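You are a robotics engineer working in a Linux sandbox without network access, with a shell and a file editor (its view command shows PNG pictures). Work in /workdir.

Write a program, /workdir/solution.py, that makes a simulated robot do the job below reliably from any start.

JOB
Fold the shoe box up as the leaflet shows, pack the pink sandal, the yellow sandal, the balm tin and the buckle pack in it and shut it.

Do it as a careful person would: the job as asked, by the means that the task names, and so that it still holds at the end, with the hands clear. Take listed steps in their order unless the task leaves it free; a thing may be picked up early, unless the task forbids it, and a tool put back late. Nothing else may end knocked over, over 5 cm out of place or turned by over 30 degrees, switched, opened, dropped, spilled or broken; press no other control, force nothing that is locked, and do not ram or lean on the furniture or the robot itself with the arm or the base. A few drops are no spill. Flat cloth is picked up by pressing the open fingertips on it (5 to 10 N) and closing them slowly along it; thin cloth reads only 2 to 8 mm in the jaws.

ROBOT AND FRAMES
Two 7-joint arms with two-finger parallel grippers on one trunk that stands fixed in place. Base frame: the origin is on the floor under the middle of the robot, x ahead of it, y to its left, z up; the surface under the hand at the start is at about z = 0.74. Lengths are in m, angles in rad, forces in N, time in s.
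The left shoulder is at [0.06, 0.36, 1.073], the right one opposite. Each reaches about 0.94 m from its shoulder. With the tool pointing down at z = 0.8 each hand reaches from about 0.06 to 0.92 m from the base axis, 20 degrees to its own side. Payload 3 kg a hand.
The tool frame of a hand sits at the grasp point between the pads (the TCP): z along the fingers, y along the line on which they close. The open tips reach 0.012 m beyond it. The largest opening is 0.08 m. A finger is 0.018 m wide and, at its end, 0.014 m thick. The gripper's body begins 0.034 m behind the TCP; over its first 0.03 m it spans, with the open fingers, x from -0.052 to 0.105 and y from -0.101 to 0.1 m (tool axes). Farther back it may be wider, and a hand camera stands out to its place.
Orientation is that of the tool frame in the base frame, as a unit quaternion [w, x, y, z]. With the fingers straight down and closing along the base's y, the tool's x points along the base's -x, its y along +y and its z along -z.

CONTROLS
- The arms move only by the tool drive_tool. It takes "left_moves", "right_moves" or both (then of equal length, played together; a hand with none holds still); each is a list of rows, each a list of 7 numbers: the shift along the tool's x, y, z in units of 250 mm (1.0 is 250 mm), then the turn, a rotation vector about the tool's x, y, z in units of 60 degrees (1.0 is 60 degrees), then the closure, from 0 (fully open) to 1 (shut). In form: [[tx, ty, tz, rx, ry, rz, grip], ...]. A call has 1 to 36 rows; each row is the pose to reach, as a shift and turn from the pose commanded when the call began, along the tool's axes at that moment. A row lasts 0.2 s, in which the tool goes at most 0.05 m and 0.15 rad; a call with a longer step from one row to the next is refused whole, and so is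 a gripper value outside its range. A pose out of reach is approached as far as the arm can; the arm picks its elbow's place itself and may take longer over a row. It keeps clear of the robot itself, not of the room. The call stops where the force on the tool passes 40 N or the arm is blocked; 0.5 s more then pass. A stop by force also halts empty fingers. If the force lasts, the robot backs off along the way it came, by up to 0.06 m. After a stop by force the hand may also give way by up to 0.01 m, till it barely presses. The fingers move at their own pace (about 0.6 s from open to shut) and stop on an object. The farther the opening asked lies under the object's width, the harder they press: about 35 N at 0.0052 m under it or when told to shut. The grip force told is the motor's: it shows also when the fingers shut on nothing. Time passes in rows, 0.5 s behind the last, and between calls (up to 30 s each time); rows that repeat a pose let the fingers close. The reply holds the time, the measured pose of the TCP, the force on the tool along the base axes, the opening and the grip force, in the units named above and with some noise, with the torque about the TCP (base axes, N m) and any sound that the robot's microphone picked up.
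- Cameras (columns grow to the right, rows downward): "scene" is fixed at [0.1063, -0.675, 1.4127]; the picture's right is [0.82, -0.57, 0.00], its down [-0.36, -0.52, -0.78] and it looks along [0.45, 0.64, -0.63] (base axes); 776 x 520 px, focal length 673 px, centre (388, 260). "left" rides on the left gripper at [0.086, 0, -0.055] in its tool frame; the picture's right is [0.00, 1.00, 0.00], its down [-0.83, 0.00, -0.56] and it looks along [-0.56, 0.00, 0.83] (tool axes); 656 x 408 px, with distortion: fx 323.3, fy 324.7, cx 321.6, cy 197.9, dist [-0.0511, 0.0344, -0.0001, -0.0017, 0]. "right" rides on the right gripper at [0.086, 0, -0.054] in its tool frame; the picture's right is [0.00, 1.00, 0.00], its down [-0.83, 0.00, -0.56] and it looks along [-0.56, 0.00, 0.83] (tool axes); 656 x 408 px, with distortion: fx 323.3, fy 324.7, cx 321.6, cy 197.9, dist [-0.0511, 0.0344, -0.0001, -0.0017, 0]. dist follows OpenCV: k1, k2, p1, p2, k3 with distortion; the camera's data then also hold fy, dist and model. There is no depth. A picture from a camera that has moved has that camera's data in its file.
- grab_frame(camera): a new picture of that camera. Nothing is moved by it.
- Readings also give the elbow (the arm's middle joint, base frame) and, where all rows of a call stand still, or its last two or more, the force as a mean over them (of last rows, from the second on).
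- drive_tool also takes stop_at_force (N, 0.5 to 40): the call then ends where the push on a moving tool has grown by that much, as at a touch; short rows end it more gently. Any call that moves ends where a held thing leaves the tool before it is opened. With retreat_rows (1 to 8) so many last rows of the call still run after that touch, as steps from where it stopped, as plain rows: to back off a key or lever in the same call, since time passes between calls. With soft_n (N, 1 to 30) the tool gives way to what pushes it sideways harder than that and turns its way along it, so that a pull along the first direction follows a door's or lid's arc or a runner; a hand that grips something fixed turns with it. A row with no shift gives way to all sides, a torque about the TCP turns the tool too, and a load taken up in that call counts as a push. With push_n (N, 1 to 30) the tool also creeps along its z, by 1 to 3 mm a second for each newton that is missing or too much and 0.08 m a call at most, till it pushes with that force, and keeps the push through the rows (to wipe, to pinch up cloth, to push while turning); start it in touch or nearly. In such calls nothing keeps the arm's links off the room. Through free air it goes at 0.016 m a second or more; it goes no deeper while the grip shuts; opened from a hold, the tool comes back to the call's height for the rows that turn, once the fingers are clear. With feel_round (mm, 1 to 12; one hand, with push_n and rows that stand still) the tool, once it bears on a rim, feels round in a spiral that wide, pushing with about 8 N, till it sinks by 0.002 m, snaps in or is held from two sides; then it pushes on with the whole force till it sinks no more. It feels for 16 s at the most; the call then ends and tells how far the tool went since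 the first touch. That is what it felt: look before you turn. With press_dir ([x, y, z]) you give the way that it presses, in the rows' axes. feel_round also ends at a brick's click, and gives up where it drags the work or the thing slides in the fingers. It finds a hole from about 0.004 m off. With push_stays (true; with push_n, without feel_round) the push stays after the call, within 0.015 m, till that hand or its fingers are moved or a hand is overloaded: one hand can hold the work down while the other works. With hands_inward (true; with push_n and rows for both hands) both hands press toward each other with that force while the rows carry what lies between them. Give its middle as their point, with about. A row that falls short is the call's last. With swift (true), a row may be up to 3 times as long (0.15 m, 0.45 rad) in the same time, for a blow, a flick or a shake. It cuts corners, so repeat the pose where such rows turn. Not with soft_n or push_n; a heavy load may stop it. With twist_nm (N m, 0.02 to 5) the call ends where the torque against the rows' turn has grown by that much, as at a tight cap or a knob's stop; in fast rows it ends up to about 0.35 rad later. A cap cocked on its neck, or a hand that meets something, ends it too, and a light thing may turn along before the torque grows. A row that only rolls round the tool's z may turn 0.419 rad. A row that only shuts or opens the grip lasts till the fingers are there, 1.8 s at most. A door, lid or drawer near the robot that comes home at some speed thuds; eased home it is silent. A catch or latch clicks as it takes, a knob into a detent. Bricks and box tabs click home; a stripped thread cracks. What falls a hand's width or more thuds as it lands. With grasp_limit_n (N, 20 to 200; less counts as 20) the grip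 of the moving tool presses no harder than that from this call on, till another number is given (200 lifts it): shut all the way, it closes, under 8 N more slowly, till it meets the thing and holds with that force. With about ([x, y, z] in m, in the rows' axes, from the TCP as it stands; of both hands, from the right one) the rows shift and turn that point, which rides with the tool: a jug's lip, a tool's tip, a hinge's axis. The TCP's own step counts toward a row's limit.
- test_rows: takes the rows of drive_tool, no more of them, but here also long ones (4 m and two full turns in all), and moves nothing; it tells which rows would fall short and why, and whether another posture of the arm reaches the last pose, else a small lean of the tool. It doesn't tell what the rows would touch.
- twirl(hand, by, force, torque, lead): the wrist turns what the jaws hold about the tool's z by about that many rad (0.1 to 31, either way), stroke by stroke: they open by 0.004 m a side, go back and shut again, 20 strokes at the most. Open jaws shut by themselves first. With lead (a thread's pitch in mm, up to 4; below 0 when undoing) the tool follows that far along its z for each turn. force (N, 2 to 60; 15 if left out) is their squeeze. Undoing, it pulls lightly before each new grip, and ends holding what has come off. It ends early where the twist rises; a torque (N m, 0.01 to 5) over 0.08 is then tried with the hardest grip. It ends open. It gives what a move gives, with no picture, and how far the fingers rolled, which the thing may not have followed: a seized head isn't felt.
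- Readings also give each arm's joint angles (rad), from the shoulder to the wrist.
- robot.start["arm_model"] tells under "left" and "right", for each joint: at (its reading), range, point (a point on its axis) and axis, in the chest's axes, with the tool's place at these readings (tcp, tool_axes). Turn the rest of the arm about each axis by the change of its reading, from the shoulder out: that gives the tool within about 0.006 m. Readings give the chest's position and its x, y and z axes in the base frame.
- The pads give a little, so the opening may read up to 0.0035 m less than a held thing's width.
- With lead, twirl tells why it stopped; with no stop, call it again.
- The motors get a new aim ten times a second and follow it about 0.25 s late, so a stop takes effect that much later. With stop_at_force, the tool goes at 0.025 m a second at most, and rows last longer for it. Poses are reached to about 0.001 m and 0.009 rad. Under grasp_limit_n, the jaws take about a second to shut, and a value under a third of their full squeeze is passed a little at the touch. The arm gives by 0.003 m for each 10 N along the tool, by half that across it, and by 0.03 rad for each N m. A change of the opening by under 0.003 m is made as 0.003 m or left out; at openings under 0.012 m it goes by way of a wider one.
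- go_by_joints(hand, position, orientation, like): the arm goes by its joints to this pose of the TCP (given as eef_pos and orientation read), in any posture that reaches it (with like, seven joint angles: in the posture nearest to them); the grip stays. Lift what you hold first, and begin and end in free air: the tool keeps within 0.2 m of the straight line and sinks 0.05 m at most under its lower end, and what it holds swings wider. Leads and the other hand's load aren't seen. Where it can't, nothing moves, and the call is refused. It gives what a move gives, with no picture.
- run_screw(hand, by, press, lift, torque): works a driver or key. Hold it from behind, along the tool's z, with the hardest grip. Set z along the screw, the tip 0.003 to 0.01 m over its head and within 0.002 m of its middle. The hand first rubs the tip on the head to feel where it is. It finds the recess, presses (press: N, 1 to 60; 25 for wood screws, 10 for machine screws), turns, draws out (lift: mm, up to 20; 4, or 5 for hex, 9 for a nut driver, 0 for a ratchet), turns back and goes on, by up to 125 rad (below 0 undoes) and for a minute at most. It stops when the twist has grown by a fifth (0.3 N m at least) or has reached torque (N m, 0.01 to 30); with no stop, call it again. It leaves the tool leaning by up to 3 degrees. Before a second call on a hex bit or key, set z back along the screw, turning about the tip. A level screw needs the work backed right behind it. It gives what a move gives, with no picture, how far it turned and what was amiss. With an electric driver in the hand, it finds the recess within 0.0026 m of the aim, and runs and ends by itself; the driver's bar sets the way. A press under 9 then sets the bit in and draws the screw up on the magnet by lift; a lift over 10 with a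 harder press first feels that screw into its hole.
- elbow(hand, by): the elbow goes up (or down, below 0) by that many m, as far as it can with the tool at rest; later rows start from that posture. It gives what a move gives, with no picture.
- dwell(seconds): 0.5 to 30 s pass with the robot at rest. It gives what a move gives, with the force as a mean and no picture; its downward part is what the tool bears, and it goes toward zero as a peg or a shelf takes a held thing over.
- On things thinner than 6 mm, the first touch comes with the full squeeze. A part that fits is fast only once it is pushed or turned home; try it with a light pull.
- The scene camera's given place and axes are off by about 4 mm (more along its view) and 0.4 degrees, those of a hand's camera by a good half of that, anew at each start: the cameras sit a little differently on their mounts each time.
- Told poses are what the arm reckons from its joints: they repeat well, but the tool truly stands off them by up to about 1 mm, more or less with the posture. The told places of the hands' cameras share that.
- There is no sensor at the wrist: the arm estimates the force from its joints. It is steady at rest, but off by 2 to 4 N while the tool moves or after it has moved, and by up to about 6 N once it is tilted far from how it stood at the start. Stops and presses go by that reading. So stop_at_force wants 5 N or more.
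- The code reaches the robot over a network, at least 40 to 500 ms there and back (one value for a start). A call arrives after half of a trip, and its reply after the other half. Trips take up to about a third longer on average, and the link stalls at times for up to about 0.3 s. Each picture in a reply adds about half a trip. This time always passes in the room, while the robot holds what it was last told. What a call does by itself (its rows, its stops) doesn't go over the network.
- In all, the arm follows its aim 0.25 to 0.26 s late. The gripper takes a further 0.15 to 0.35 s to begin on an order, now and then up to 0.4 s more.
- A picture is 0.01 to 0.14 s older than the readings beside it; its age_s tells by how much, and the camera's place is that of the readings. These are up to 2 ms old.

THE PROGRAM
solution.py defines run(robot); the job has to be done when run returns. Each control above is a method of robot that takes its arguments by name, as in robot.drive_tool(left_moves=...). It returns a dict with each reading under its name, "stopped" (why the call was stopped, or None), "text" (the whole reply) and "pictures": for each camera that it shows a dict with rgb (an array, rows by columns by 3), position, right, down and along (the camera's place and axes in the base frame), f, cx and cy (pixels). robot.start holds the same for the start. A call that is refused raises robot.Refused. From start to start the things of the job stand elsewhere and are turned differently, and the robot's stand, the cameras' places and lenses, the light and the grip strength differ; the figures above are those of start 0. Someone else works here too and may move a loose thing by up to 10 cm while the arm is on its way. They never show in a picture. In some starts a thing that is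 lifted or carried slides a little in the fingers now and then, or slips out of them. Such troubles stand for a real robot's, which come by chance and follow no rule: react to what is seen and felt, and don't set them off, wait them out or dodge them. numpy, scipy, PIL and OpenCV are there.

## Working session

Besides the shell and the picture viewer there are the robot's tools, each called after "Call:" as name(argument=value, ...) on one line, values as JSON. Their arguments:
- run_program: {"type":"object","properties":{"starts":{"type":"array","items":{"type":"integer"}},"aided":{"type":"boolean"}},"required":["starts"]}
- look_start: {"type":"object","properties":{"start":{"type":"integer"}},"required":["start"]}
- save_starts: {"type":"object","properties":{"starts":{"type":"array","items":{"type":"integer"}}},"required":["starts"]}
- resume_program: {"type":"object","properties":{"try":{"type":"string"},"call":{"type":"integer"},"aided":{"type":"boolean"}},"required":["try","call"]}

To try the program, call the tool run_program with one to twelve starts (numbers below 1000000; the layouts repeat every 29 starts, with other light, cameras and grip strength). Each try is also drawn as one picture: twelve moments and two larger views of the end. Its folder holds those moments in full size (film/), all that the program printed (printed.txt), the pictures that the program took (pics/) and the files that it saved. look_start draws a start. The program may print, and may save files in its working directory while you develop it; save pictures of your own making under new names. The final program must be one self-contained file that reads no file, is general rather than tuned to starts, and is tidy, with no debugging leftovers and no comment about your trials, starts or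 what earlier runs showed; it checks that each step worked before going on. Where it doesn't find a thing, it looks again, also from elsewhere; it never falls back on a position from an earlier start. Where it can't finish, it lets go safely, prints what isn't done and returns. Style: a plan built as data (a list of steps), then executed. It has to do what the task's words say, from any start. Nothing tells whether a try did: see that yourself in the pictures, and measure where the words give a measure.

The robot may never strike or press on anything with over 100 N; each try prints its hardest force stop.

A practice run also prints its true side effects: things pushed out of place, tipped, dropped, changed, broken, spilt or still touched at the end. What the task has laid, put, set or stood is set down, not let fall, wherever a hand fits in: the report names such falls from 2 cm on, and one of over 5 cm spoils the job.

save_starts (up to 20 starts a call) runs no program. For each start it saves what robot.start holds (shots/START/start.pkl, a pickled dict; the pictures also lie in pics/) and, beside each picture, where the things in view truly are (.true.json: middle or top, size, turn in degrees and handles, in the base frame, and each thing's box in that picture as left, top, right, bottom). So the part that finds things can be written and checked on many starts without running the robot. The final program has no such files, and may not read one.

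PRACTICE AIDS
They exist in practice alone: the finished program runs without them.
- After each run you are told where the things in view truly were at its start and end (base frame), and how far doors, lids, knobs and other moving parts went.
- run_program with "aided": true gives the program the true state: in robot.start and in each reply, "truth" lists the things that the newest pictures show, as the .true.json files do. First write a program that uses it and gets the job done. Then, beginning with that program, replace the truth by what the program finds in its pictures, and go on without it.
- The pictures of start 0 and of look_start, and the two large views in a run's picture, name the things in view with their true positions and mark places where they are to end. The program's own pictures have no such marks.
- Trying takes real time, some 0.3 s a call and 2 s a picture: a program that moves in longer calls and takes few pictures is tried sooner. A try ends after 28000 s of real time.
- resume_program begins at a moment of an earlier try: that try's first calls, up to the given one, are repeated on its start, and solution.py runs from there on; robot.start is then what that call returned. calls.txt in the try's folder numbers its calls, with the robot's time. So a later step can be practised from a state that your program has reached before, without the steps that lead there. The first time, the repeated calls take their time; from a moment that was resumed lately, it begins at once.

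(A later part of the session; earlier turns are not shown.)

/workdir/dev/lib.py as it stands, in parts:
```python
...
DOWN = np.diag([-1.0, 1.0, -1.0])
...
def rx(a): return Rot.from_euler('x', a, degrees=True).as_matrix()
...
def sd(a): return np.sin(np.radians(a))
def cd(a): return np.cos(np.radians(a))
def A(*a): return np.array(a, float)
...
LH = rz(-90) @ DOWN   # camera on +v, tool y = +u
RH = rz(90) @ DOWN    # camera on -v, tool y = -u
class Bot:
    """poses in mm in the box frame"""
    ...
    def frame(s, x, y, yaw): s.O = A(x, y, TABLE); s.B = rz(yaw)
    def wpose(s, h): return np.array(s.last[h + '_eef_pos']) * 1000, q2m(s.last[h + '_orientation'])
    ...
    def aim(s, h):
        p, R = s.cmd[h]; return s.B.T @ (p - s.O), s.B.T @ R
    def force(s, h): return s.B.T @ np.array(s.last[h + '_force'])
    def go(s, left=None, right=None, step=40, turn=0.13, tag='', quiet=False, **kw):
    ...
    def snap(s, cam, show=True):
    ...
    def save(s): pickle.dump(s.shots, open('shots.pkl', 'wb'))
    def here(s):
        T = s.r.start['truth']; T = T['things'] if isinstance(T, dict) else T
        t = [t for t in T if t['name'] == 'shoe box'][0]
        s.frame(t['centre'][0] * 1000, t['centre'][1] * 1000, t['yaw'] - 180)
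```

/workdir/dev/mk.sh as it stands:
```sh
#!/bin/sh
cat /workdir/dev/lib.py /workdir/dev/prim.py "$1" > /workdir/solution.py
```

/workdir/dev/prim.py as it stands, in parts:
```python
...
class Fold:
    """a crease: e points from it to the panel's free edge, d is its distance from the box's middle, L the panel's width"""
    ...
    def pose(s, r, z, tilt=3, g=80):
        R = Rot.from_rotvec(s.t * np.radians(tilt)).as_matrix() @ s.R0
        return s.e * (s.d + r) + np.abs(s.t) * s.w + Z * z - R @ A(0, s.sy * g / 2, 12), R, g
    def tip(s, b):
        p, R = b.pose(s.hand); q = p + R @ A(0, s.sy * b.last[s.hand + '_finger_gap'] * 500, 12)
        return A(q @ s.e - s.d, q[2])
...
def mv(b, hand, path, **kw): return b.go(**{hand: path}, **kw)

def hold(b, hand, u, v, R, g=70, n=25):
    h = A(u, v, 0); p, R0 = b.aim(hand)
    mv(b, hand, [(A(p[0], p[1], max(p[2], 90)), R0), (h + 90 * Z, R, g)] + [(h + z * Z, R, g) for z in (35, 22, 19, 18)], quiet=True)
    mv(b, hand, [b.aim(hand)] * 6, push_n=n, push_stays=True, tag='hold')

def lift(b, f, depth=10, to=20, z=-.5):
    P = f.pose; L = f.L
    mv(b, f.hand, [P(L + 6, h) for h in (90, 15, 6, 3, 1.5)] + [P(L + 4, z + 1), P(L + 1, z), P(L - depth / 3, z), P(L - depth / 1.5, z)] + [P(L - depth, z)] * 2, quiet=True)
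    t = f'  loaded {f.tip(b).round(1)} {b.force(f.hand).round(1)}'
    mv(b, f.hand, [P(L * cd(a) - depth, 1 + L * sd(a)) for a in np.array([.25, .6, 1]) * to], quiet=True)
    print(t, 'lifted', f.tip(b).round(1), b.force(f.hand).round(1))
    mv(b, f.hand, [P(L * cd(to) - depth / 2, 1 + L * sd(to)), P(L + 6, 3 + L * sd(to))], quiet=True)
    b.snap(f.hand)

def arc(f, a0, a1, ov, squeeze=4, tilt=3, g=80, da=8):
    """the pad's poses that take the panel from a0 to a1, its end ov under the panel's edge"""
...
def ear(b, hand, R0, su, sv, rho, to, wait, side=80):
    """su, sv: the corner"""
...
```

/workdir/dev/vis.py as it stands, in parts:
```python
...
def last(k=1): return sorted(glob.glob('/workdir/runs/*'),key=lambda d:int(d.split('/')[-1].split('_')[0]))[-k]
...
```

```bash
cd /workdir; python3 - <<'E'
s=open('dev/prim.py').read()
a=s.index('def lift'); c=s.index('def arc')
s=s[:a]+'''def lift(b, f, n=8, to=22, z=.3):
    P = f.pose; L = f.L
    mv(b, f.hand, [P(L + 5, h) for h in (70, 15, 6, 3, 1.5, z, z)], quiet=True)
    t = f'  down {f.tip(b).round(1)} {b.force(f.hand).round(1)}'
    R = P(0, 0)[1]
    mv(b, f.hand, [P(L + 5, z)] * 7 + [P(L * cd(a) + 5, z + L * sd(a)) for a in np.array([.05, .1, .2, .35, .55, .8, 1, 1]) * to], push_n=n, press_dir=list(R.T @ -f.e), quiet=True)
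    print(t, 'lifted', f.tip(b).round(1), b.force(f.hand).round(1)); b.snap(f.hand)
    r, h = f.tip(b)
    mv(b, f.hand, [P(r + 8, h), P(L + 15, h + 3)], quiet=True)
    b.cmd[f.hand] = b.wpose(f.hand)
    b.snap(f.hand)

'''+s[c:]
open('dev/prim.py','w').write(s)
s=open('dev/lib.py').read()
s+='''    def fix(s):
        t = s.T['shoe box']; s.frame(t['centre'][0] * 1000, t['centre'][1] * 1000, t['yaw'] - 180)
'''
open('dev/lib.py','w').write(s)
E
cat > dev/e12.py <<'E'
def run(robot):
    b = Bot(robot); b.here()
    b.go(left=(A(60, 200, 200), LH, 80), right=(A(0, -200, 200), RH, 70), quiet=True)
    hold(b, 'right', 0, -42, rx(14) @ RH)
    b.snap('left')
    for s in (-1, 1):
        b.fix(); f = Fold('left', LH, (s, 0), 106.5, 58, 49.7)
        lift(b, f)
        mv(b, 'left', f.pose(55, 70), quiet=True)
    b.fix(); f = Fold('left', DOWN, (0, 1), 81.5, 0, 106)
    mv(b, 'left', (A(0, 200, 110), LH), quiet=True)
    lift(b, f, n=6)
    mv(b, 'left', f.pose(115, 120), quiet=True)
    b.go(right=(A(0, -60, 100), RH), quiet=True)
    b.go(left=(A(0, 100, 150), LH), right=(A(0, -300, 100), RH), quiet=True)
    hold(b, 'left', 0, -145, rx(-14) @ LH); b.snap('right')
    for s in (-1, 1):
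        b.fix(); f = Fold('right', RH, (s, 0), 102, -245, 42)
        lift(b, f)
        mv(b, 'right', f.pose(55, 70), quiet=True)
    mv(b, 'right', (A(0, -330, 110), RH), quiet=True)
    b.fix(); f = Fold('right', DOWN, (0, -1), 283.7, 0, 41.3)
    lift(b, f)
    b.save()
E
dev/mk.sh dev/e12.py
```

```text
(no output)
```

Call:
run_program(starts=[16], aided=true)

```text
start 16: the program ran to its end; ended at 80 s after 46 calls; force stops 1, the hardest at 40 N; side effects: bx box lid is still touched; picture: runs/024_start16/film.png
truly, at the start (base frame, m): shoe box middle [0.522, 0.097, 0.741], turned -175.0 degrees; pink sandal middle [0.419, 0.385, 0.76], turned 167.0 degrees; shoe box inside top [0.522, 0.096, 0.743], turned -175.0 degrees; yellow sandal middle [0.414, -0.405, 0.76], turned -136.0 degrees; balm tin middle [0.75, 0.258, 0.75], turned -134.0 degrees; buckle pack middle [0.554, -0.323, 0.751], turned -135.0 degrees; shoe box inner wall middle [0.509, 0.258, 0.741], turned to -0.0 degrees (shut 90.0, open 0.0); shoe box wall top middle [0.511, 0.231, 0.741], turned to -0.0 degrees (shut 90.0, open 0.0); shoe box front wall middle [0.513, 0.203, 0.741], turned to -0.0 degrees (shut 90.0, open 0.0); shoe box lid flap middle [0.548, -0.206, 0.741], turned to 0.0 degrees (shut 90.0, open 0.0); shoe box right front ear middle [0.383, 0.193, 0.741], turned to -0.0 degrees (shut 90.0, open 0.0); shoe box lid middle [0.54, -0.109, 0.741], turned to 0.0 degrees (shut 90.0, open 0.0); shoe box left front ear middle [0.644, 0.215, 0.741], turned to -0.0 degrees (shut 90.0, open 0.0); shoe box left lid wing middle [0.66, -0.102, 0.741], turned to 0.0 degrees (shut 90.0, open 0.0); shoe box right side middle [0.392, 0.086, 0.741],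 turned to 0.0 degrees (shut 90.0, open 0.0); shoe box right lid wing middle [0.42, -0.123, 0.741], turned to 0.0 degrees (shut 90.0, open 0.0)
truly, at the end (base frame, m): shoe box middle [0.523, 0.1, 0.742], turned -175.0 degrees; pink sandal middle [0.419, 0.385, 0.76], turned 167.0 degrees; yellow sandal middle [0.414, -0.405, 0.76], turned -136.0 degrees; buckle pack middle [0.554, -0.323, 0.751], turned -135.0 degrees; shoe box lid flap middle [0.548, -0.202, 0.741], turned to 0.0 degrees (shut 90.0, open 0.0); shoe box back wall middle [0.532, -0.005, 0.742], turned to -0.0 degrees (shut 90.0, open 0.0); shoe box lid middle [0.54, -0.106, 0.741], turned to 0.0 degrees (shut 90.0, open 0.0); shoe box left lid wing middle [0.661, -0.1, 0.742], turned to 0.3 degrees (shut 90.0, open 0.0); shoe box left back ear middle [0.662, 0.005, 0.743], turned to 0.0 degrees (shut 90.0, open 0.0); shoe box right lid wing middle [0.42, -0.119, 0.742], turned to 0.3 degrees (shut 90.0, open 0.0); shoe box right back ear middle [0.401, -0.015, 0.742], turned to 0.0 degrees (shut 90.0, open 0.0); shoe box left side middle [0.654, 0.111, 0.743], turned to 2.8 degrees (shut 90.0, open 0.0); shoe box right side middle [0.393, 0.09, 0.742], turned to 0.2 degrees (shut 90.0, open 0.0); shoe box front wall middle [0.515, 0.206, 0.742], turned to 0.0 degrees (shut 90.0, open 0.0); shoe box wall top middle [0.513, 0.234, 0.742], turned to -0.0 degrees (shut 90.0, open 0.0); shoe box left front ear middle [0.646, 0.218, 0.743], turned to 0.0 degrees (shut 90.0, open 0.0)
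truly, parts that move: shoe box inner wall turns from 90 (shut) to 0 (open) degrees: -0 at the start, -0 to -0 on the way, -0 at the end; shoe box wall top turns from 90 (shut) to 0 (open) degrees: -0 at the start, -0 to -0 on the way, -0 at the end; shoe box front wall turns from 90 (shut) to 0 (open) degrees: -0 at the start, -0 to -0 on the way, 0 at the end; shoe box lid flap turns from 90 (shut) to 0 (open) degrees: 0 at the start, 0 to 0 on the way, 0 at the end; shoe box right front ear turns from 90 (shut) to 0 (open) degrees: -0 at the start, -0 to -0 on the way, 0 at the end; shoe box lid turns from 90 (shut) to 0 (open) degrees: 0 at the start, 0 to 0 on the way, 0 at the end; shoe box left front ear turns from 90 (shut) to 0 (open) degrees: -0 at the start, -0 to -0 on the way, 0 at the end; shoe box left lid wing turns from 90 (shut) to 0 (open) degrees: 0 at the start, 0 to 0.3 on the way, 0.3 at the end
3 hold l z200.3 F[-1.2  1.1 -1. ] | r [  1.7 -40.6  16.4] e[0. 0. 0.] F[-7.1 -6.2 23. ] g70.0
4   [left] box [1. 1. 1.] yaw -175.0 tilt 0
  down [55.1  1. ] [-0.8  0.7 -0.1] lifted [39.2 19.1] [-1.6  1.1 -0.5]
7   [left] box [1. 1. 1.] yaw -175.0 tilt 0
9   [left] box [1. 1. 1.] yaw -175.0 tilt 0
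  down [54.   0.7] [-2.9  0.1  3.9] lifted [42.  17.4] [ 0.1  2.4 -0.6]
13   [left] box [-1.  1.  1.] yaw -175.0 tilt 0 ls=2.8
15   [left] box [-1.  1.  1.] yaw -175.0 tilt 0 ls=2.8
  down [111.1   0.8] [-0.8  2.2 -0.6] lifted [92.9 39.8] [-0.5  0.9 -1.2]
20   [left] box [1. 1. 1.] yaw -175.0 tilt 0 ls=2.8
22   [left] box [1. 1. 1.] yaw -175.0 tilt 0 ls=2.8
27 hold l [   2.6 -146.8   16.2] e[0. 0. 0.] F[-5.7  7.5 22.5] g70.0 | r z87.4 F[-1.2  0.4  1.9]
28   [right] box [ 1. -3.  2.] yaw -175.0 tilt 0 ls=2.8
   ! stopped in row 8 (right hand): the force on the tool passed its limit at 40 N (the readings are from after the stop); the commanded pose is now the measured one
  down [48.5  0.9] [-0.4  0.2  0.5] lifted [30.5 16. ] [-2.2 -0.5  0.4]
31   [right] box [ 1. -0.  2.] yaw -174.0 tilt 0 ls=2.8
33   [right] box [ 1. -0.  2.] yaw -174.0 tilt 0 ls=2.8
  down [47.1  1. ] [-1.3  0.1  3. ] lifted [20.3 16.4] [ 0.3 -0.4 -1.3]
37   [right] box [-2.  1.  2.] yaw -175.0 tilt 0 ls=2.8
39   [right] box [-2.  1.  2.] yaw -175.0 tilt 0 ls=2.8
  down [46.6  1.1] [-1.  -1.7  9.5] lifted [35.8 13.9] [ 0.6 -7.9 -2.3]
44   [right] box [0. 3. 2.] yaw -175.0 tilt 0 ls=2.8
46   [right] box [0. 2. 2.] yaw -175.0 tilt 0 ls=2.8
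```

```bash
cd /workdir; python3 - <<'E'
s=open('dev/prim.py').read()
a=s.index('def lift'); c=s.index('def arc')
s=s[:a]+'''def lift(b, f, n=11, to=26, z=-.5):
    P = f.pose; L = f.L; d = 4
    mv(b, f.hand, [P(L + 5, h) for h in (70, 15, 6, 3, 1.5)] + [P(L + 3, z + 1), P(L + 1, z), P(L - 2, z), P(L - d, z), P(L - d, z)], quiet=True)
    t = ' '
    for i in range(5):
        F = b.force(f.hand); t += f' d{d:.0f} {f.tip(b).round(1)} F{F @ f.e:.0f},{F[2]:.0f}'
        if F @ f.e > n - 1 or i == 4: break
        d += np.clip((n - F @ f.e) / 1.5, 1.5, 3.5)
        mv(b, f.hand, [P(L - d, z)] * 2, quiet=True)
    mv(b, f.hand, [P(L * cd(a) - d, 1 + L * sd(a)) for a in np.array([.2, .45, .75, 1]) * to], quiet=True)
    print(t, 'lifted', f.tip(b).round(1), b.force(f.hand).round(1)); b.snap(f.hand)
    mv(b, f.hand, [P(L * cd(to) - d / 2, 1 + L * sd(to)), P(L + 7, 3 + L * sd(to))], quiet=True)
    b.snap(f.hand)

'''+s[c:]
open('dev/prim.py','w').write(s)
E
cat > dev/e11.py <<'E'
def run(robot):
    b = Bot(robot); b.here()
    b.go(left=(A(60, 200, 200), LH, 80), right=(A(0, -200, 200), RH, 70), quiet=True)
    hold(b, 'right', 0, -42, rx(14) @ RH)
    b.snap('left')
    for s in (-1, 1):
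        b.fix(); f = Fold('left', LH, (s, 0), 106.5, 58, 49.7)
        lift(b, f); b.fix()
        mv(b, 'left', [f.pose(57, 8), f.pose(55, 3), f.pose(52, 1.5), f.pose(48, 1.2)] + arc(f, 9, 60, 7, squeeze=6), tag='raise')
        b.snap('left')
        mv(b, 'left', [f.pose(45, 36), f.pose(50, 70)], quiet=True)
    hold(b, 'right', 0, -195, rx(8) @ RH); b.snap('left')
    for s in (1, -1):
        b.fix(); f = Fold('left', LH, (s, 0), 106.5, 0, 49.7)
        mv(b, 'left', [f.pose(52, 70), f.pose(52, 14)] + arc(f, 28, 142, 11, squeeze=0), tag='over')
        b.r.dwell(seconds=20); b.snap('left')
        mv(b, 'left', arc(f, 142, 65, 11, squeeze=0, da=15) + [f.pose(30, 70)], quiet=True)
        b.snap('left')
    b.fix()
    for su in (-1, 1): ear(b, 'left', LH, su, 1, 48, 155, 10)
    b.go(left=(A(0, 170, 100), LH), right=(A(0, -195, 100), RH, 80), quiet=True)
    hold(b, 'left', 0, 165, rx(-8) @ LH); b.snap('right'); b.fix()
    for su in (-1, 1): ear(b, 'right', RH, su, -1, 44, 155, 10)
    b.go(left=(A(0, 220, 120), LH), right=(A(0, -120, 120), RH, 70), quiet=True)
    b.snap('scene')
    b.save()
E
dev/mk.sh dev/e11.py
```

```text
(no output)
```

Call:
run_program(starts=[16], aided=true)

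```text
start 16: the program ran to its end; ended at 176 s after 62 calls; force stops 0; side effects: none; picture: runs/025_start16/film.png
truly, at the start (base frame, m): shoe box middle [0.522, 0.097, 0.741], turned -175.0 degrees; pink sandal middle [0.419, 0.385, 0.76], turned 167.0 degrees; shoe box inside top [0.522, 0.096, 0.743], turned -175.0 degrees; yellow sandal middle [0.414, -0.405, 0.76], turned -136.0 degrees; balm tin middle [0.75, 0.258, 0.75], turned -134.0 degrees; buckle pack middle [0.554, -0.323, 0.751], turned -135.0 degrees; shoe box inner wall middle [0.509, 0.258, 0.741], turned to -0.0 degrees (shut 90.0, open 0.0); shoe box wall top middle [0.511, 0.231, 0.741], turned to -0.0 degrees (shut 90.0, open 0.0); shoe box front wall middle [0.513, 0.203, 0.741], turned to -0.0 degrees (shut 90.0, open 0.0); shoe box lid flap middle [0.548, -0.206, 0.741], turned to 0.0 degrees (shut 90.0, open 0.0); shoe box right front ear middle [0.383, 0.193, 0.741], turned to -0.0 degrees (shut 90.0, open 0.0); shoe box lid middle [0.54, -0.109, 0.741], turned to 0.0 degrees (shut 90.0, open 0.0); shoe box left front ear middle [0.644, 0.215, 0.741], turned to -0.0 degrees (shut 90.0, open 0.0); shoe box left lid wing middle [0.66, -0.102, 0.741], turned to 0.0 degrees (shut 90.0, open 0.0); shoe box right side middle [0.392, 0.086, 0.741], turned to 0.0 degrees (shut 90.0, open 0.0); shoe box right lid wing middle [0.42, -0.123, 0.741], turned to 0.0 degrees (shut 90.0, open 0.0)
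truly, at the end (base frame, m): shoe box middle [0.523, 0.1, 0.742], turned -175.0 degrees; shoe box inside top [0.523, 0.099, 0.743], turned -175.0 degrees; yellow sandal middle [0.414, -0.405, 0.76], turned -136.0 degrees; balm tin middle [0.75, 0.258, 0.75], turned -134.0 degrees; buckle pack middle [0.554, -0.323, 0.751], turned -135.0 degrees; shoe box back wall middle [0.532, -0.006, 0.742], turned to -0.1 degrees (shut 90.0, open 0.0); shoe box inner wall middle [0.509, 0.261, 0.741], turned to 0.1 degrees (shut 90.0, open 0.0); shoe box left back ear middle [0.618, 0.032, 0.774], turned to 93.5 degrees (shut 90.0, open 0.0); shoe box wall top middle [0.512, 0.234, 0.742], turned to -0.1 degrees (shut 90.0, open 0.0); shoe box lid middle [0.541, -0.106, 0.741], turned to 0.1 degrees (shut 90.0, open 0.0); shoe box front wall middle [0.514, 0.206, 0.742], turned to 0.0 degrees (shut 90.0, open 0.0); shoe box right back ear middle [0.402, -0.016, 0.742], turned to 0.1 degrees (shut 90.0, open 0.0); shoe box left front ear middle [0.603, 0.185, 0.774], turned to 91.4 degrees (shut 90.0, open 0.0); shoe box left lid wing middle [0.662, -0.099, 0.742], turned to 0.1 degrees (shut 90.0, open 0.0); shoe box right lid wing middle [0.421, -0.12, 0.742], turned to 0.1 degrees (shut 90.0, open 0.0); shoe box left side middle [0.637, 0.11, 0.765], turned to 71.0 degrees (shut 90.0, open 0.0)
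truly, parts that move: shoe box inner wall turns from 90 (shut) to 0 (open) degrees: -0 at the start, -0 to 0.1 on the way, 0.1 at the end; shoe box wall top turns from 90 (shut) to 0 (open) degrees: -0 at the start, -0.1 to -0 on the way, -0.1 at the end; shoe box front wall turns from 90 (shut) to 0 (open) degrees: -0 at the start, -0 to -0 on the way, 0 at the end; shoe box lid flap turns from 90 (shut) to 0 (open) degrees: 0 at the start, 0 to 0 on the way, 0 at the end; shoe box right front ear turns from 90 (shut) to 0 (open) degrees: -0 at the start, -0 to -0 on the way, 0 at the end; shoe box lid turns from 90 (shut) to 0 (open) degrees: 0 at the start, 0 to 0.1 on the way, 0.1 at the end; shoe box left front ear turns from 90 (shut) to 0 (open) degrees: -0 at the start, -3.5 to 154.3 on the way, 91.4 at the end; shoe box left lid wing turns from 90 (shut) to 0 (open) degrees: 0 at the start, 0 to 0.1 on the way, 0.1 at the end
2  1.  -0.6] | r [  1.4 -40.7  16. ] e[0. 0. 0.] F[-7.3 -7.9 25.2] g70.6
4   [left] box [1. 1. 1.] yaw -175.0 tilt 0
  d4 [48.4  0.6] F7,5 d7 [47.1  0.5] F12,5 lifted [38.  22.9] [-1.6  1.4 -1. ]
8   [left] box [3. 1. 1.] yaw -176.0 tilt 0
10   [left] box [3. 1. 1.] yaw -176.0 tilt 0
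11 raise l [-93.9  58.   51.3] e[-0.9 -0.   0.4] F[-1.   0.7 -1.6] g79.9 | r z16.3 F[ 0.1 -2.3 23.9]
12   [left] box [ 2. -0.  1.] yaw -176.0 tilt 0
  d4 [47.4  0.6] F5,1 d8 [45.5  1.4] F8,0 d9 [44.7  2.2] F11,-0 lifted [34.1 22.8] [ 0.6  0.9 -0.2]
18   [left] box [-4.  1.  1.] yaw -175.0 tilt 0 ls=7.3
20   [left] box [-3.  1.  1.] yaw -175.0 tilt 0 ls=7.3
21 raise l [93.4 58.6 50.7] e[ 0.4  0.6 -0.2] F[ 3.9 -1.7 -2.9] g79.9 | r z16.4 F[-5.7 -2.7 24.9]
22   [left] box [-1.  0.  1.] yaw -175.0 tilt 0 ls=56.7
25 hold l z84.6 F[-0.2  1.7  0.5] | r [   0.2 -193.    15.5] e[0. 0. 0.] F[-6.9 -1.7 26.2] g70.0
26   [left] box [-2.  0.  2.] yaw -175.0 tilt 0 ls=25.2
27 over l [39.3 -0.1 44. ] e[ 1.7 -0.1  3.4] F[2.8 2.  7.4] g79.9 | r z15.5 F[-6.1 -1.6 23.8]
28   [left] box [0. 0. 1.] yaw -175.0 tilt 0 ls=136.9 lbe=-3.6 lfe=-3.5
30   [left] box [0. 0. 2.] yaw -175.0 tilt 0 ls=81.5 lbe=-1.1 lfe=-1.1
31 over l [-37.8   0.5  40.4] e[-0.2  0.5 -0.2] F[-0.8  0.6  1. ] g79.9 | r z15.5 F[-6.1 -1.5 24. ]
32   [left] box [0. 0. 2.] yaw -175.0 tilt 0 lbe=-1.1
34   [left] box [0. 0. 2.] yaw -175.0 tilt 0 lbe=-1.1
35 ear l [-42.8  57.3  36.6] e[-0.4  0.   0.6] F[-1.2  0.6 -0.9] g79.9 | r z15.5 F[-5.8 -1.4 23.8]
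36   [left] box [0. 0. 2.] yaw -175.0 tilt 0
38   [left] box [0. 0. 2.] yaw -175.0 tilt 0 lbe=-1
39 ear l [42.1 57.2 36.1] e[-0.3 -0.1  0.1] F[-3.1 -0.   1.4] g79.9 | r z15.5 F[-6.1 -1.9 23.9]
40   [left] box [0. 0. 2.] yaw -175.0 tilt 0 lfe=153.7 ls=73.3
42   [left] box [0. 0. 2.] yaw -175.0 tilt 0 lfe=91.5 lbe=-1
45 hold l [  0.3 164.2  15.5] e[0. 0. 0.] F[-7.9  6.4 25. ] g70.0 | r z90.8 F[-2.9 -0.9 -0.2]
46   [right] box [0. 0. 2.] yaw -175.0 tilt 0 lfe=91.5
47 ear l z15.5 F[-7.7  6.  24.7] | r [-44.6 -61.1  27.8] e[-0.5 -0.2 -8.2] F[ 1.1 -1.6  2. ] g79.9
48   [right] box [0. 0. 2.] yaw -175.0 tilt 0 lfe=91.5 lbe=-1
50   [right] box [0. 0. 2.] yaw -175.0 tilt 0 lfe=91.5 lbe=-1
51 ear l z15.5 F[-7.8  5.9 24.7] | r [ 43.6 -60.8  27.2] e[-0.5  0.1 -8.8] F[-2.6 -1.4 -0.9] g79.9
52   [right] box [ 1. -1.  2.] yaw -175.0 tilt 0 lbe=157.1 ls=71 lfe=91.5
54   [right] box [ 1. -1.  2.] yaw -175.0 tilt 0 lbe=93.5 lfe=91.5 ls=71
56   [scene] box [0. 0. 2.] yaw -175.0 tilt 0 lbe=93.5 lfe=91.4 ls=71
```

```bash
cd /workdir; head -8 runs/025_start16/calls.txt; cat > dev/e13.py <<'E'
def run(robot):
    b = Bot(robot); b.frame(522, 97, 5); b.frame(*(b.O + b.B @ A(1, 1, 0))[:2], 5)
    f = Fold('left', LH, (-1, 0), 106.5, 58, 49.7); L = 49.7; d = 7.3
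    p, R, g = f.pose(L - d, -.5)
    b.cmd['left'] = (b.O + b.B @ p, b.B @ R)
    for h in (-.5, 1, 2, 3.5, 5, 7, 9, 12, 15, 18):
        mv(b, 'left', [f.pose(np.sqrt(L * L - h * h) - d, h)], quiet=True)
        Rm = b.pose('left')[1]
        print(h, f.tip(b).round(1), b.force('left').round(1), Rot.from_matrix(Rm @ R.T).as_rotvec(degrees=True).round(1), b.pose('right')[0].round(1), b.force('right').round(1), end=' ')
        b.snap('left')
    b.save()
E
dev/mk.sh dev/e13.py
```

```text
1 3.3 s drive_tool
2 6.1 s drive_tool
3 7.9 s drive_tool
4 8.1 s grab_frame
5 12.1 s drive_tool
6 13.1 s drive_tool
7 14.5 s drive_tool
8 14.6 s grab_frame
```

Call:
resume_program(try="025_start16", call=6, aided=true)

```text
start 16: the program ran to its end; ended at 23 s after 20 calls; force stops 0; side effects: bx box is still touched; picture: runs/026_start16/film.png
truly, at the start (base frame, m): shoe box middle [0.522, 0.097, 0.741], turned -175.0 degrees; pink sandal middle [0.419, 0.385, 0.76], turned 167.0 degrees; shoe box inside top [0.522, 0.096, 0.743], turned -175.0 degrees; yellow sandal middle [0.414, -0.405, 0.76], turned -136.0 degrees; balm tin middle [0.75, 0.258, 0.75], turned -134.0 degrees; buckle pack middle [0.554, -0.323, 0.751], turned -135.0 degrees; shoe box inner wall middle [0.509, 0.258, 0.741], turned to -0.0 degrees (shut 90.0, open 0.0); shoe box wall top middle [0.511, 0.231, 0.741], turned to -0.0 degrees (shut 90.0, open 0.0); shoe box front wall middle [0.513, 0.203, 0.741], turned to -0.0 degrees (shut 90.0, open 0.0); shoe box lid flap middle [0.548, -0.206, 0.741], turned to 0.0 degrees (shut 90.0, open 0.0); shoe box right front ear middle [0.383, 0.193, 0.741], turned to -0.0 degrees (shut 90.0, open 0.0); shoe box lid middle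 [0.54, -0.109, 0.741], turned to 0.0 degrees (shut 90.0, open 0.0); shoe box left front ear middle [0.644, 0.215, 0.741], turned to -0.0 degrees (shut 90.0, open 0.0); shoe box left lid wing middle [0.66, -0.102, 0.741], turned to 0.0 degrees (shut 90.0, open 0.0); shoe box right side middle [0.392, 0.086, 0.741], turned to 0.0 degrees (shut 90.0, open 0.0); shoe box right lid wing middle [0.42, -0.123, 0.741], turned to 0.0 degrees (shut 90.0, open 0.0)
truly, at the end (base frame, m): shoe box middle [0.526, 0.099, 0.741], turned -176.0 degrees; shoe box inside top [0.526, 0.097, 0.743], turned -176.0 degrees; yellow sandal middle [0.414, -0.405, 0.76], turned -136.0 degrees; balm tin middle [0.75, 0.258, 0.75], turned -134.0 degrees; buckle pack middle [0.554, -0.323, 0.751], turned -135.0 degrees; shoe box right front ear middle [0.387, 0.196, 0.742], turned to 0.0 degrees (shut 90.0, open 0.0); shoe box right side middle [0.395, 0.089, 0.741], turned to 0.0 degrees (shut 90.0, open 0.0); shoe box back wall middle [0.534, -0.007, 0.741], turned to 0.0 degrees (shut 90.0, open 0.0); shoe box front wall middle [0.518, 0.205, 0.742], turned to 0.0 degrees (shut 90.0, open 0.0); shoe box left side middle [0.657, 0.109, 0.742], turned to 0.0 degrees (shut 90.0, open 0.0); shoe box wall top middle [0.516, 0.233, 0.742], turned to 0.0 degrees (shut 90.0, open 0.0); shoe box left back ear middle [0.664, 0.003, 0.742], turned to 0.0 degrees (shut 90.0, open 0.0); shoe box right back ear middle [0.403, -0.016, 0.742], turned to 0.0 degrees (shut 90.0, open 0.0); shoe box inner wall middle [0.514, 0.26, 0.742], turned to 0.0 degrees (shut 90.0, open 0.0); shoe box lid middle [0.541, -0.108, 0.742], turned to -0.0 degrees (shut 90.0, open 0.0); shoe box left front ear middle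 [0.648, 0.216, 0.742], turned to 0.0 degrees (shut 90.0, open 0.0)
truly, parts that move: shoe box inner wall turns from 90 (shut) to 0 (open) degrees: -0 at the start, -0 to -0 on the way, 0 at the end; shoe box wall top turns from 90 (shut) to 0 (open) degrees: -0 at the start, -0 to -0 on the way, 0 at the end; shoe box front wall turns from 90 (shut) to 0 (open) degrees: -0 at the start, -0 to -0 on the way, 0 at the end; shoe box lid flap turns from 90 (shut) to 0 (open) degrees: 0 at the start, 0 to 0 on the way, 0 at the end; shoe box right front ear turns from 90 (shut) to 0 (open) degrees: -0 at the start, -0 to -0 on the way, 0 at the end; shoe box lid turns from 90 (shut) to 0 (open) degrees: 0 at the start, 0 to 0 on the way, -0 at the end; shoe box left front ear turns from 90 (shut) to 0 (open) degrees: -0 at the start, -0 to -0 on the way, 0 at the end; shoe box left lid wing turns from 90 (shut) to 0 (open) degrees: 0 at the start, 0 to 0 on the way, 0 at the end
-0.5 [46.9  0.5] [-11.5   3.    5.5] [-0.   0.6 -0.3] [  1.8 -40.9  16.4] [-4.  -5.1 23.9] 2   [left] box [ 1. -0.  1.] yaw -175.0 tilt 0
1 [46.4  0.7] [-9.5  3.2  1. ] [ 0.1  0.4 -0.3] [  2.1 -40.8  16.4] [-3.3 -3.9 23. ] 4   [left] box [ 2. -0.  1.] yaw -175.0 tilt 0
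2 [45.9  1.6] [-9.2  2.8 -0.2] [ 0.1  0.3 -0.3] [  2.2 -40.9  16.4] [-3.  -4.  23.6] 6   [left] box [2. 1. 1.] yaw -176.0 tilt 0 rs=1.2
3.5 [45.6  2.4] [-8.7  2.4 -1. ] [ 0.1  0.3 -0.3] [  2.4 -41.   16.4] [-2.3 -3.8 23. ] 8   [left] box [2. 1. 1.] yaw -176.0 tilt 0 rs=2.1
5 [45.5  3.9] [-7.1  4.1 -1.5] [ 0.1  0.2 -0.3] [  2.5 -41.   16.4] [-2.1 -3.8 22.9] 10   [left] box [2. 1. 1.] yaw -176.0 tilt 0 rs=4
7 [45.2  5.5] [-6.4  3.7 -2. ] [ 0.1  0.2 -0.3] [  2.5 -40.9  16.4] [-2.3 -4.3 23.3] 12   [left] box [2. 1. 1.] yaw -176.0 tilt 0 rs=5.8
9 [45.1  8.1] [-6.8  4.1 -1.3] [ 0.   0.1 -0.3] [  2.6 -40.9  16.4] [-2.9 -4.5 24.3] 14   [left] box [2. 1. 1.] yaw -176.0 tilt 0 rs=8.7
12 [44.4 10.6] [-7.9  3.  -2.9] [ 0.   0.1 -0.3] [  2.7 -40.8  16.4] [-2.1 -4.  23.5] 16   [left] box [3. 1. 1.] yaw -176.0 tilt 0 rs=11.7
15 [40.3 15.4] [-0.1  2.7 -1.5] [-0.1 -0.1 -0.2] [  3.1 -40.7  16.3] [-2.1 -4.1 24. ] 18   [left] box [3. 1. 1.] yaw -176.0 tilt 0
18 [39.5 18.7] [-0.1  2.  -0.7] [-0.1 -0.1 -0.1] [  3.1 -40.6  16.3] [-1.8 -3.4 23.4] 20   [left] box [3. 1. 1.] yaw -176.0 tilt 0
```

```bash
cd /workdir
python3 - <<'E'
s=open('dev/prim.py').read()
s=s.replace("def lift(b, f, n=11, to=26, z=-.5):","def lift(b, f, n=15, to=24, z=-.5):").replace("L = f.L; d = 4","L = f.L; d = 6")
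s=s.replace("[P(L * cd(a) - d, 1 + L * sd(a)) for a in np.array([.2, .45, .75, 1]) * to]","[P(L * cd(a) - d - min(2, a / 4), 1 + L * sd(a)) for a in np.array([.2, .45, .75, 1]) * to]")
s=s.replace("/ 1.5, 1.5, 3.5)","/ 1.5, 1.5, 4)")
s=s.replace("def hold(b, hand, u, v, R, g=70, n=25):\n    h = A(u, v, 0); p, R0 = b.aim(hand)\n    mv(b, hand, [(A(p[0], p[1], max(p[2], 90)), R0), (h","def rise(b, hand, z=95):\n    p, R0 = b.aim(hand)\n    mv(b, hand, (A(p[0], p[1], max(p[2], z)), R0), quiet=True); b.cmd[hand] = b.wpose(hand)\n\ndef hold(b, hand, u, v, R, g=70, n=28):\n    h = A(u, v, 0); rise(b, hand)\n    mv(b, hand, [(h")
open('dev/prim.py','w').write(s)
s=open('dev/e11.py').read()
s=s.replace("106.5, 58, 49.7)","106.5, 52, 49.7)").replace("0, -42, rx(14)","0, -46, rx(14)")
s=s.replace("    b.go(left=(A(0, 170, 100), LH), right=(A(0, -195, 100), RH, 80), quiet=True)\n","    rise(b, 'right'); b.go(left=(A(0, 170, 100), LH), right=(A(0, -195, 100), RH, 80), quiet=True)\n")
s=s.replace("    b.go(left=(A(0, 220, 120), LH)","    rise(b, 'left'); b.go(left=(A(0, 220, 120), LH)")
open('dev/e11.py','w').write(s)
E
dev/mk.sh dev/e11.py
```

```text
(no output)
```

Call:
run_program(starts=[16], aided=true)

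```text
start 16: the program ran to its end; ended at 184 s after 70 calls; force stops 1, the hardest at 40 N; side effects: none; picture: runs/027_start16/film.png
truly, at the start (base frame, m): shoe box middle [0.522, 0.097, 0.741], turned -175.0 degrees; pink sandal middle [0.419, 0.385, 0.76], turned 167.0 degrees; shoe box inside top [0.522, 0.096, 0.743], turned -175.0 degrees; yellow sandal middle [0.414, -0.405, 0.76], turned -136.0 degrees; balm tin middle [0.75, 0.258, 0.75], turned -134.0 degrees; buckle pack middle [0.554, -0.323, 0.751], turned -135.0 degrees; shoe box inner wall middle [0.509, 0.258, 0.741], turned to -0.0 degrees (shut 90.0, open 0.0); shoe box wall top middle [0.511, 0.231, 0.741], turned to -0.0 degrees (shut 90.0, open 0.0); shoe box front wall middle [0.513, 0.203, 0.741], turned to -0.0 degrees (shut 90.0, open 0.0); shoe box lid flap middle [0.548, -0.206, 0.741], turned to 0.0 degrees (shut 90.0, open 0.0); shoe box right front ear middle [0.383, 0.193, 0.741], turned to -0.0 degrees (shut 90.0, open 0.0); shoe box lid middle [0.54, -0.109, 0.741], turned to 0.0 degrees (shut 90.0, open 0.0); shoe box left front ear middle [0.644, 0.215, 0.741], turned to -0.0 degrees (shut 90.0, open 0.0); shoe box left lid wing middle [0.66, -0.102, 0.741], turned to 0.0 degrees (shut 90.0, open 0.0); shoe box right side middle [0.392, 0.086, 0.741], turned to 0.0 degrees (shut 90.0, open 0.0); shoe box right lid wing middle [0.42, -0.123, 0.741], turned to 0.0 degrees (shut 90.0, open 0.0)
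truly, at the end (base frame, m): shoe box middle [0.508, 0.091, 0.742], turned -172.0 degrees; shoe box inside top [0.508, 0.09, 0.743], turned -172.0 degrees; yellow sandal middle [0.414, -0.405, 0.76], turned -136.0 degrees; balm tin middle [0.75, 0.258, 0.75], turned -134.0 degrees; buckle pack middle [0.554, -0.323, 0.751], turned -135.0 degrees; shoe box back wall middle [0.523, -0.014, 0.742], turned to -0.1 degrees (shut 90.0, open 0.0); shoe box right back ear middle [0.433, 0.002, 0.772], turned to 91.0 degrees (shut 90.0, open 0.0); shoe box inner wall middle [0.485, 0.251, 0.741], turned to 0.1 degrees (shut 90.0, open 0.0); shoe box wall top middle [0.489, 0.224, 0.742], turned to -0.1 degrees (shut 90.0, open 0.0); shoe box lid middle [0.537, -0.114, 0.741], turned to 0.0 degrees (shut 90.0, open 0.0); shoe box front wall middle [0.493, 0.196, 0.742], turned to 0.0 degrees (shut 90.0, open 0.0); shoe box left back ear middle [0.652, 0.005, 0.742], turned to 0.2 degrees (shut 90.0, open 0.0); shoe box right front ear middle [0.413, 0.156, 0.773], turned to 91.8 degrees (shut 90.0, open 0.0); shoe box right side middle [0.396, 0.075, 0.765], turned to 74.4 degrees (shut 90.0, open 0.0); shoe box left lid wing middle [0.657, -0.1, 0.742], turned to 0.1 degrees (shut 90.0, open 0.0); shoe box right lid wing middle [0.418, -0.134, 0.742], turned to 0.1 degrees (shut 90.0, open 0.0)
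truly, parts that move: shoe box inner wall turns from 90 (shut) to 0 (open) degrees: -0 at the start, -0 to 0.1 on the way, 0.1 at the end; shoe box wall top turns from 90 (shut) to 0 (open) degrees: -0 at the start, -0.1 to -0 on the way, -0.1 at the end; shoe box front wall turns from 90 (shut) to 0 (open) degrees: -0 at the start, -0 to -0 on the way, 0 at the end; shoe box lid flap turns from 90 (shut) to 0 (open) degrees: 0 at the start, 0 to 0 on the way, 0 at the end; shoe box right front ear turns from 90 (shut) to 0 (open) degrees: -0 at the start, -1.3 to 154.6 on the way, 91.8 at the end; shoe box lid turns from 90 (shut) to 0 (open) degrees: 0 at the start, 0 to 0.1 on the way, 0 at the end; shoe box left front ear turns from 90 (shut) to 0 (open) degrees: -0 at the start, -0 to 0.1 on the way, 0.1 at the end; shoe box left lid wing turns from 90 (shut) to 0 (open) degrees: 0 at the start, 0 to 0.1 on the way, 0.1 at the end
] yaw -176.0 tilt 0 rs=5.9
13 raise l [-95.5  52.4  50. ] e[-2.5  0.4 -0.9] F[-5.9  0.6 -3.1] g79.9 | r z16.6 F[ 3.6 -5.3 26.9]
14   [left] box [0. 0. 1.] yaw -176.0 tilt 0 rs=55.4
   ! stopped in row 16 (right hand): the force on the tool passed its limit at 40 N (the readings are from after the stop); the commanded pose is now the measured one
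  d6 [47.4  0.5] F-1,-0 d10 [41.   0.6] F4,2 d14 [36.4  0.6] F4,1 d18 [32.9  0.3] F2,1 d22 [29.   0.5] F3,2 lifted [21.3 21.7] [-1.4  1.9 -0.5]
22   [left] box [-20.  -8.   1.] yaw -173.0 tilt 0 ls=0.6 rs=24.4
24   [left] box [-20.  -8.   1.] yaw -173.0 tilt 0 ls=0.6 rs=24.4
25 raise l [92.5 51.7 50.7] e[-0.5 -0.3 -0.2] F[-0.6  1.7 -0.3] g79.9 | r z16.6 F[-2.  -0.8  1.1]
26   [left] box [-5. -1.  1.] yaw -172.0 tilt 0 ls=0.8 rs=24.4
30 hold l z84.3 F[ 0.3  0.4 -1.4] | r [   1.6 -193.6   15.7] e[0. 0. 0.] F[-8.8 -5.1 27.6] g70.3
31   [left] box [-4. -1.  2.] yaw -172.0 tilt 0 ls=0.8
32 over l [37.  -0.2 40.3] e[-0.6 -0.2 -0.3] F[1.2 1.  0.4] g79.9 | r z15.7 F[-8.7 -4.7 27.6]
33   [left] box [0. 0. 2.] yaw -172.0 tilt 0 ls=0.8
35   [left] box [0. 0. 2.] yaw -172.0 tilt 0 ls=0.8
36 over l [-38.7  -0.6  42.9] e[-1.1 -0.6  2.3] F[-5.6  2.6  3.7] g79.9 | r z15.7 F[-7.7 -4.2 29.7]
37   [left] box [2. 1. 2.] yaw -172.0 tilt 0 rs=135.3 rbe=-1.4 rfe=-1.3
39   [left] box [2. 1. 2.] yaw -172.0 tilt 0 rs=80.4 rbe=-1.4 rfe=-1.3
40 ear l [-42.6  57.   36.7] e[-0.2 -0.3  0.7] F[ 0.6  1.8 -0.5] g79.9 | r z15.7 F[-6.5 -2.6 27.8]
41   [left] box [0. 0. 2.] yaw -172.0 tilt 0 rfe=154.3 rs=72.7
43   [left] box [0. 0. 2.] yaw -172.0 tilt 0 rfe=91.8 rbe=-1.4
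44 ear l [42.6 56.4 36.5] e[ 0.2 -0.9  0.5] F[-1.7  0.8 -0.9] g79.9 | r z15.7 F[-6.9 -3.  28.3]
45   [left] box [0. 0. 2.] yaw -172.0 tilt 0 ls=0.8
47   [left] box [0. 0. 2.] yaw -172.0 tilt 0 rfe=91.8
52 hold l [ -0.4 165.2  15.7] e[0. 0. 0.] F[-6.8  6.8 25.5] g70.3 | r z100.8 F[ 0.9 -1.2  0. ]
53   [right] box [0. 0. 2.] yaw -172.0 tilt 0 rfe=91.8
54 ear l z15.7 F[-7.5  7.1 28.1] | r [-44.3 -61.5  37. ] e[-0.2 -0.6  1. ] F[ 0.4 -1.7  2.1] g79.9
55   [right] box [0. 0. 2.] yaw -172.0 tilt 0 rbe=153.1 rs=74.4 rfe=91.8
57   [right] box [0. 0. 2.] yaw -172.0 tilt 0 rbe=91 rfe=91.8 rs=74.4
58 ear l z15.7 F[-7.2  6.7 28.7] | r [ 43.9 -60.7  36.9] e[-0.2  0.2  0.9] F[-0.6 -0.8  0.7] g79.9
59   [right] box [0. 0. 2.] yaw -172.0 tilt 0 ls=0.8 rfe=91.8 rbe=91
61   [right] box [0. 0. 2.] yaw -172.0 tilt 0 rfe=91.8 rbe=91
64   [scene] box [-0. -1.  2.] yaw -172.0 tilt 0 rbe=91 rfe=91.8 rs=74.4
```

```bash
cd /workdir; sed -n 12,18p runs/027_start16/calls.txt; head -8 runs/027_start16/printed.txt; grep -A24 -- "--- 16 " runs/027_start16/log.txt | grep -v "chest\|allow" | cut -c1-200; grep -A24 -- "--- 15 " runs/027_start16/log.txt | grep "right_" | cut -c1-200
cat > dev/e13.py <<'E'
def run(robot):
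    b = Bot(robot); b.frame(522, 97, 5); b.snap('scene'); b.fix()
    f = Fold('left', LH, (1, 0), 106.5, 52, 49.7); L = 49.7; P = f.pose
    for path in [[P(L + 5, 70)], [P(L + 5, 15)], [P(L + 5, h) for h in (6, 3, 1.5)], [P(L + 3, .5)]] + [[P(L + r, -.5)] for r in (1, -1, -3, -5, -7, -9)]:
        mv(b, 'left', path, quiet=True)
        print(f.tip(b).round(1), b.force('left').round(1), b.pose('right')[0].round(1), b.force('right').round(1), b.last['right_moment'], b.last['right_finger_gap'])
    b.snap('scene'); b.save()
E
dev/mk.sh dev/e13.py
```

```text
12 17.4 s grab_frame
13 20.5 s drive_tool
14 20.6 s grab_frame
15 21.7 s drive_tool
16 25.6 s drive_tool
17 26.6 s drive_tool
18 27.6 s drive_tool
4 hold l z200.5 F[-1.   2.3 -0.9] | r [  1.5 -42.8  16.3] e[0. 0. 0.] F[ -9.2 -10.4  28.1] g70.0
5   [left] box [1. 2. 1.] yaw -175.0 tilt 0
  d6 [47.1  0.6] F9,4 d10 [45.4  0.8] F13,3 d12 [44.8  0.6] F15,5 lifted [37.3 20.3] [-12.    7.   -1.7]
10   [left] box [6. 1. 1.] yaw -176.0 tilt 0 rs=23.6
12   [left] box [6. 1. 1.] yaw -176.0 tilt 0 rs=5.9
13 raise l [-95.5  52.4  50. ] e[-2.5  0.4 -0.9] F[-5.9  0.6 -3.1] g79.9 | r z16.6 F[ 3.6 -5.3 26.9]
14   [left] box [0. 0. 1.] yaw -176.0 tilt 0 rs=55.4
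   ! stopped in row 16 (right hand): the force on the tool passed its limit at 40 N (the readings are from after the stop); the commanded pose is now the measured one
--- 16 
clock: 25.6
left_eef_pos: [0.6395, 0.1624, 0.7544]
left_orientation: [-0.015, 0.68, 0.732, -0.018]
left_force: [-1.0, 2.5, -0.4]
left_moment: [-0.19, -0.31, -0.2]
left_finger_gap: 0.0799
left_gripper_force: 0.0
left_joint angles: [0.176, 0.726, 0.148, 1.897, -0.148, 0.571, -1.08]
left_elbow: [0.3251, 0.301, 1.2549]
right_eef_pos: [0.5305, 0.0569, 0.757]
right_orientation: [-0.083, 0.73, -0.673, -0.089]
right_force: [0.6, 0.1, 1.3]
right_moment: [0.06, 0.06, -0.02]
right_finger_gap: 0.07
right_gripper_force: 0.0
right_joint angles: [0.393, 0.749, 0.305, 1.969, 0.014, 0.323, -1.058]
right_elbow: [0.302, -0.2329, 1.251]
stops so far: 1, the hardest at 40 N
stopped in row 16 (right hand): the force on the tool passed its limit at 40 N (the readings are from after the stop); the commanded pose is now the measured one
--- 17 
clock: 26.6
right_eef_pos: [0.5316, 0.0563, 0.7566]
right_orientation: [-0.085, 0.727, -0.675, -0.089]
right_force: [5.1, -4.3, 25.1]
right_still pressing with: 28
right_moment: [-0.04, 0.19, -0.42]
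right_finger_gap: 0.0696
right_gripper_force: 0.0
right_joint angles: [0.393, 0.75, 0.305, 1.969, 0.017, 0.316, -1.058]
right_elbow: [0.303, -0.2331, 1.2498]
```

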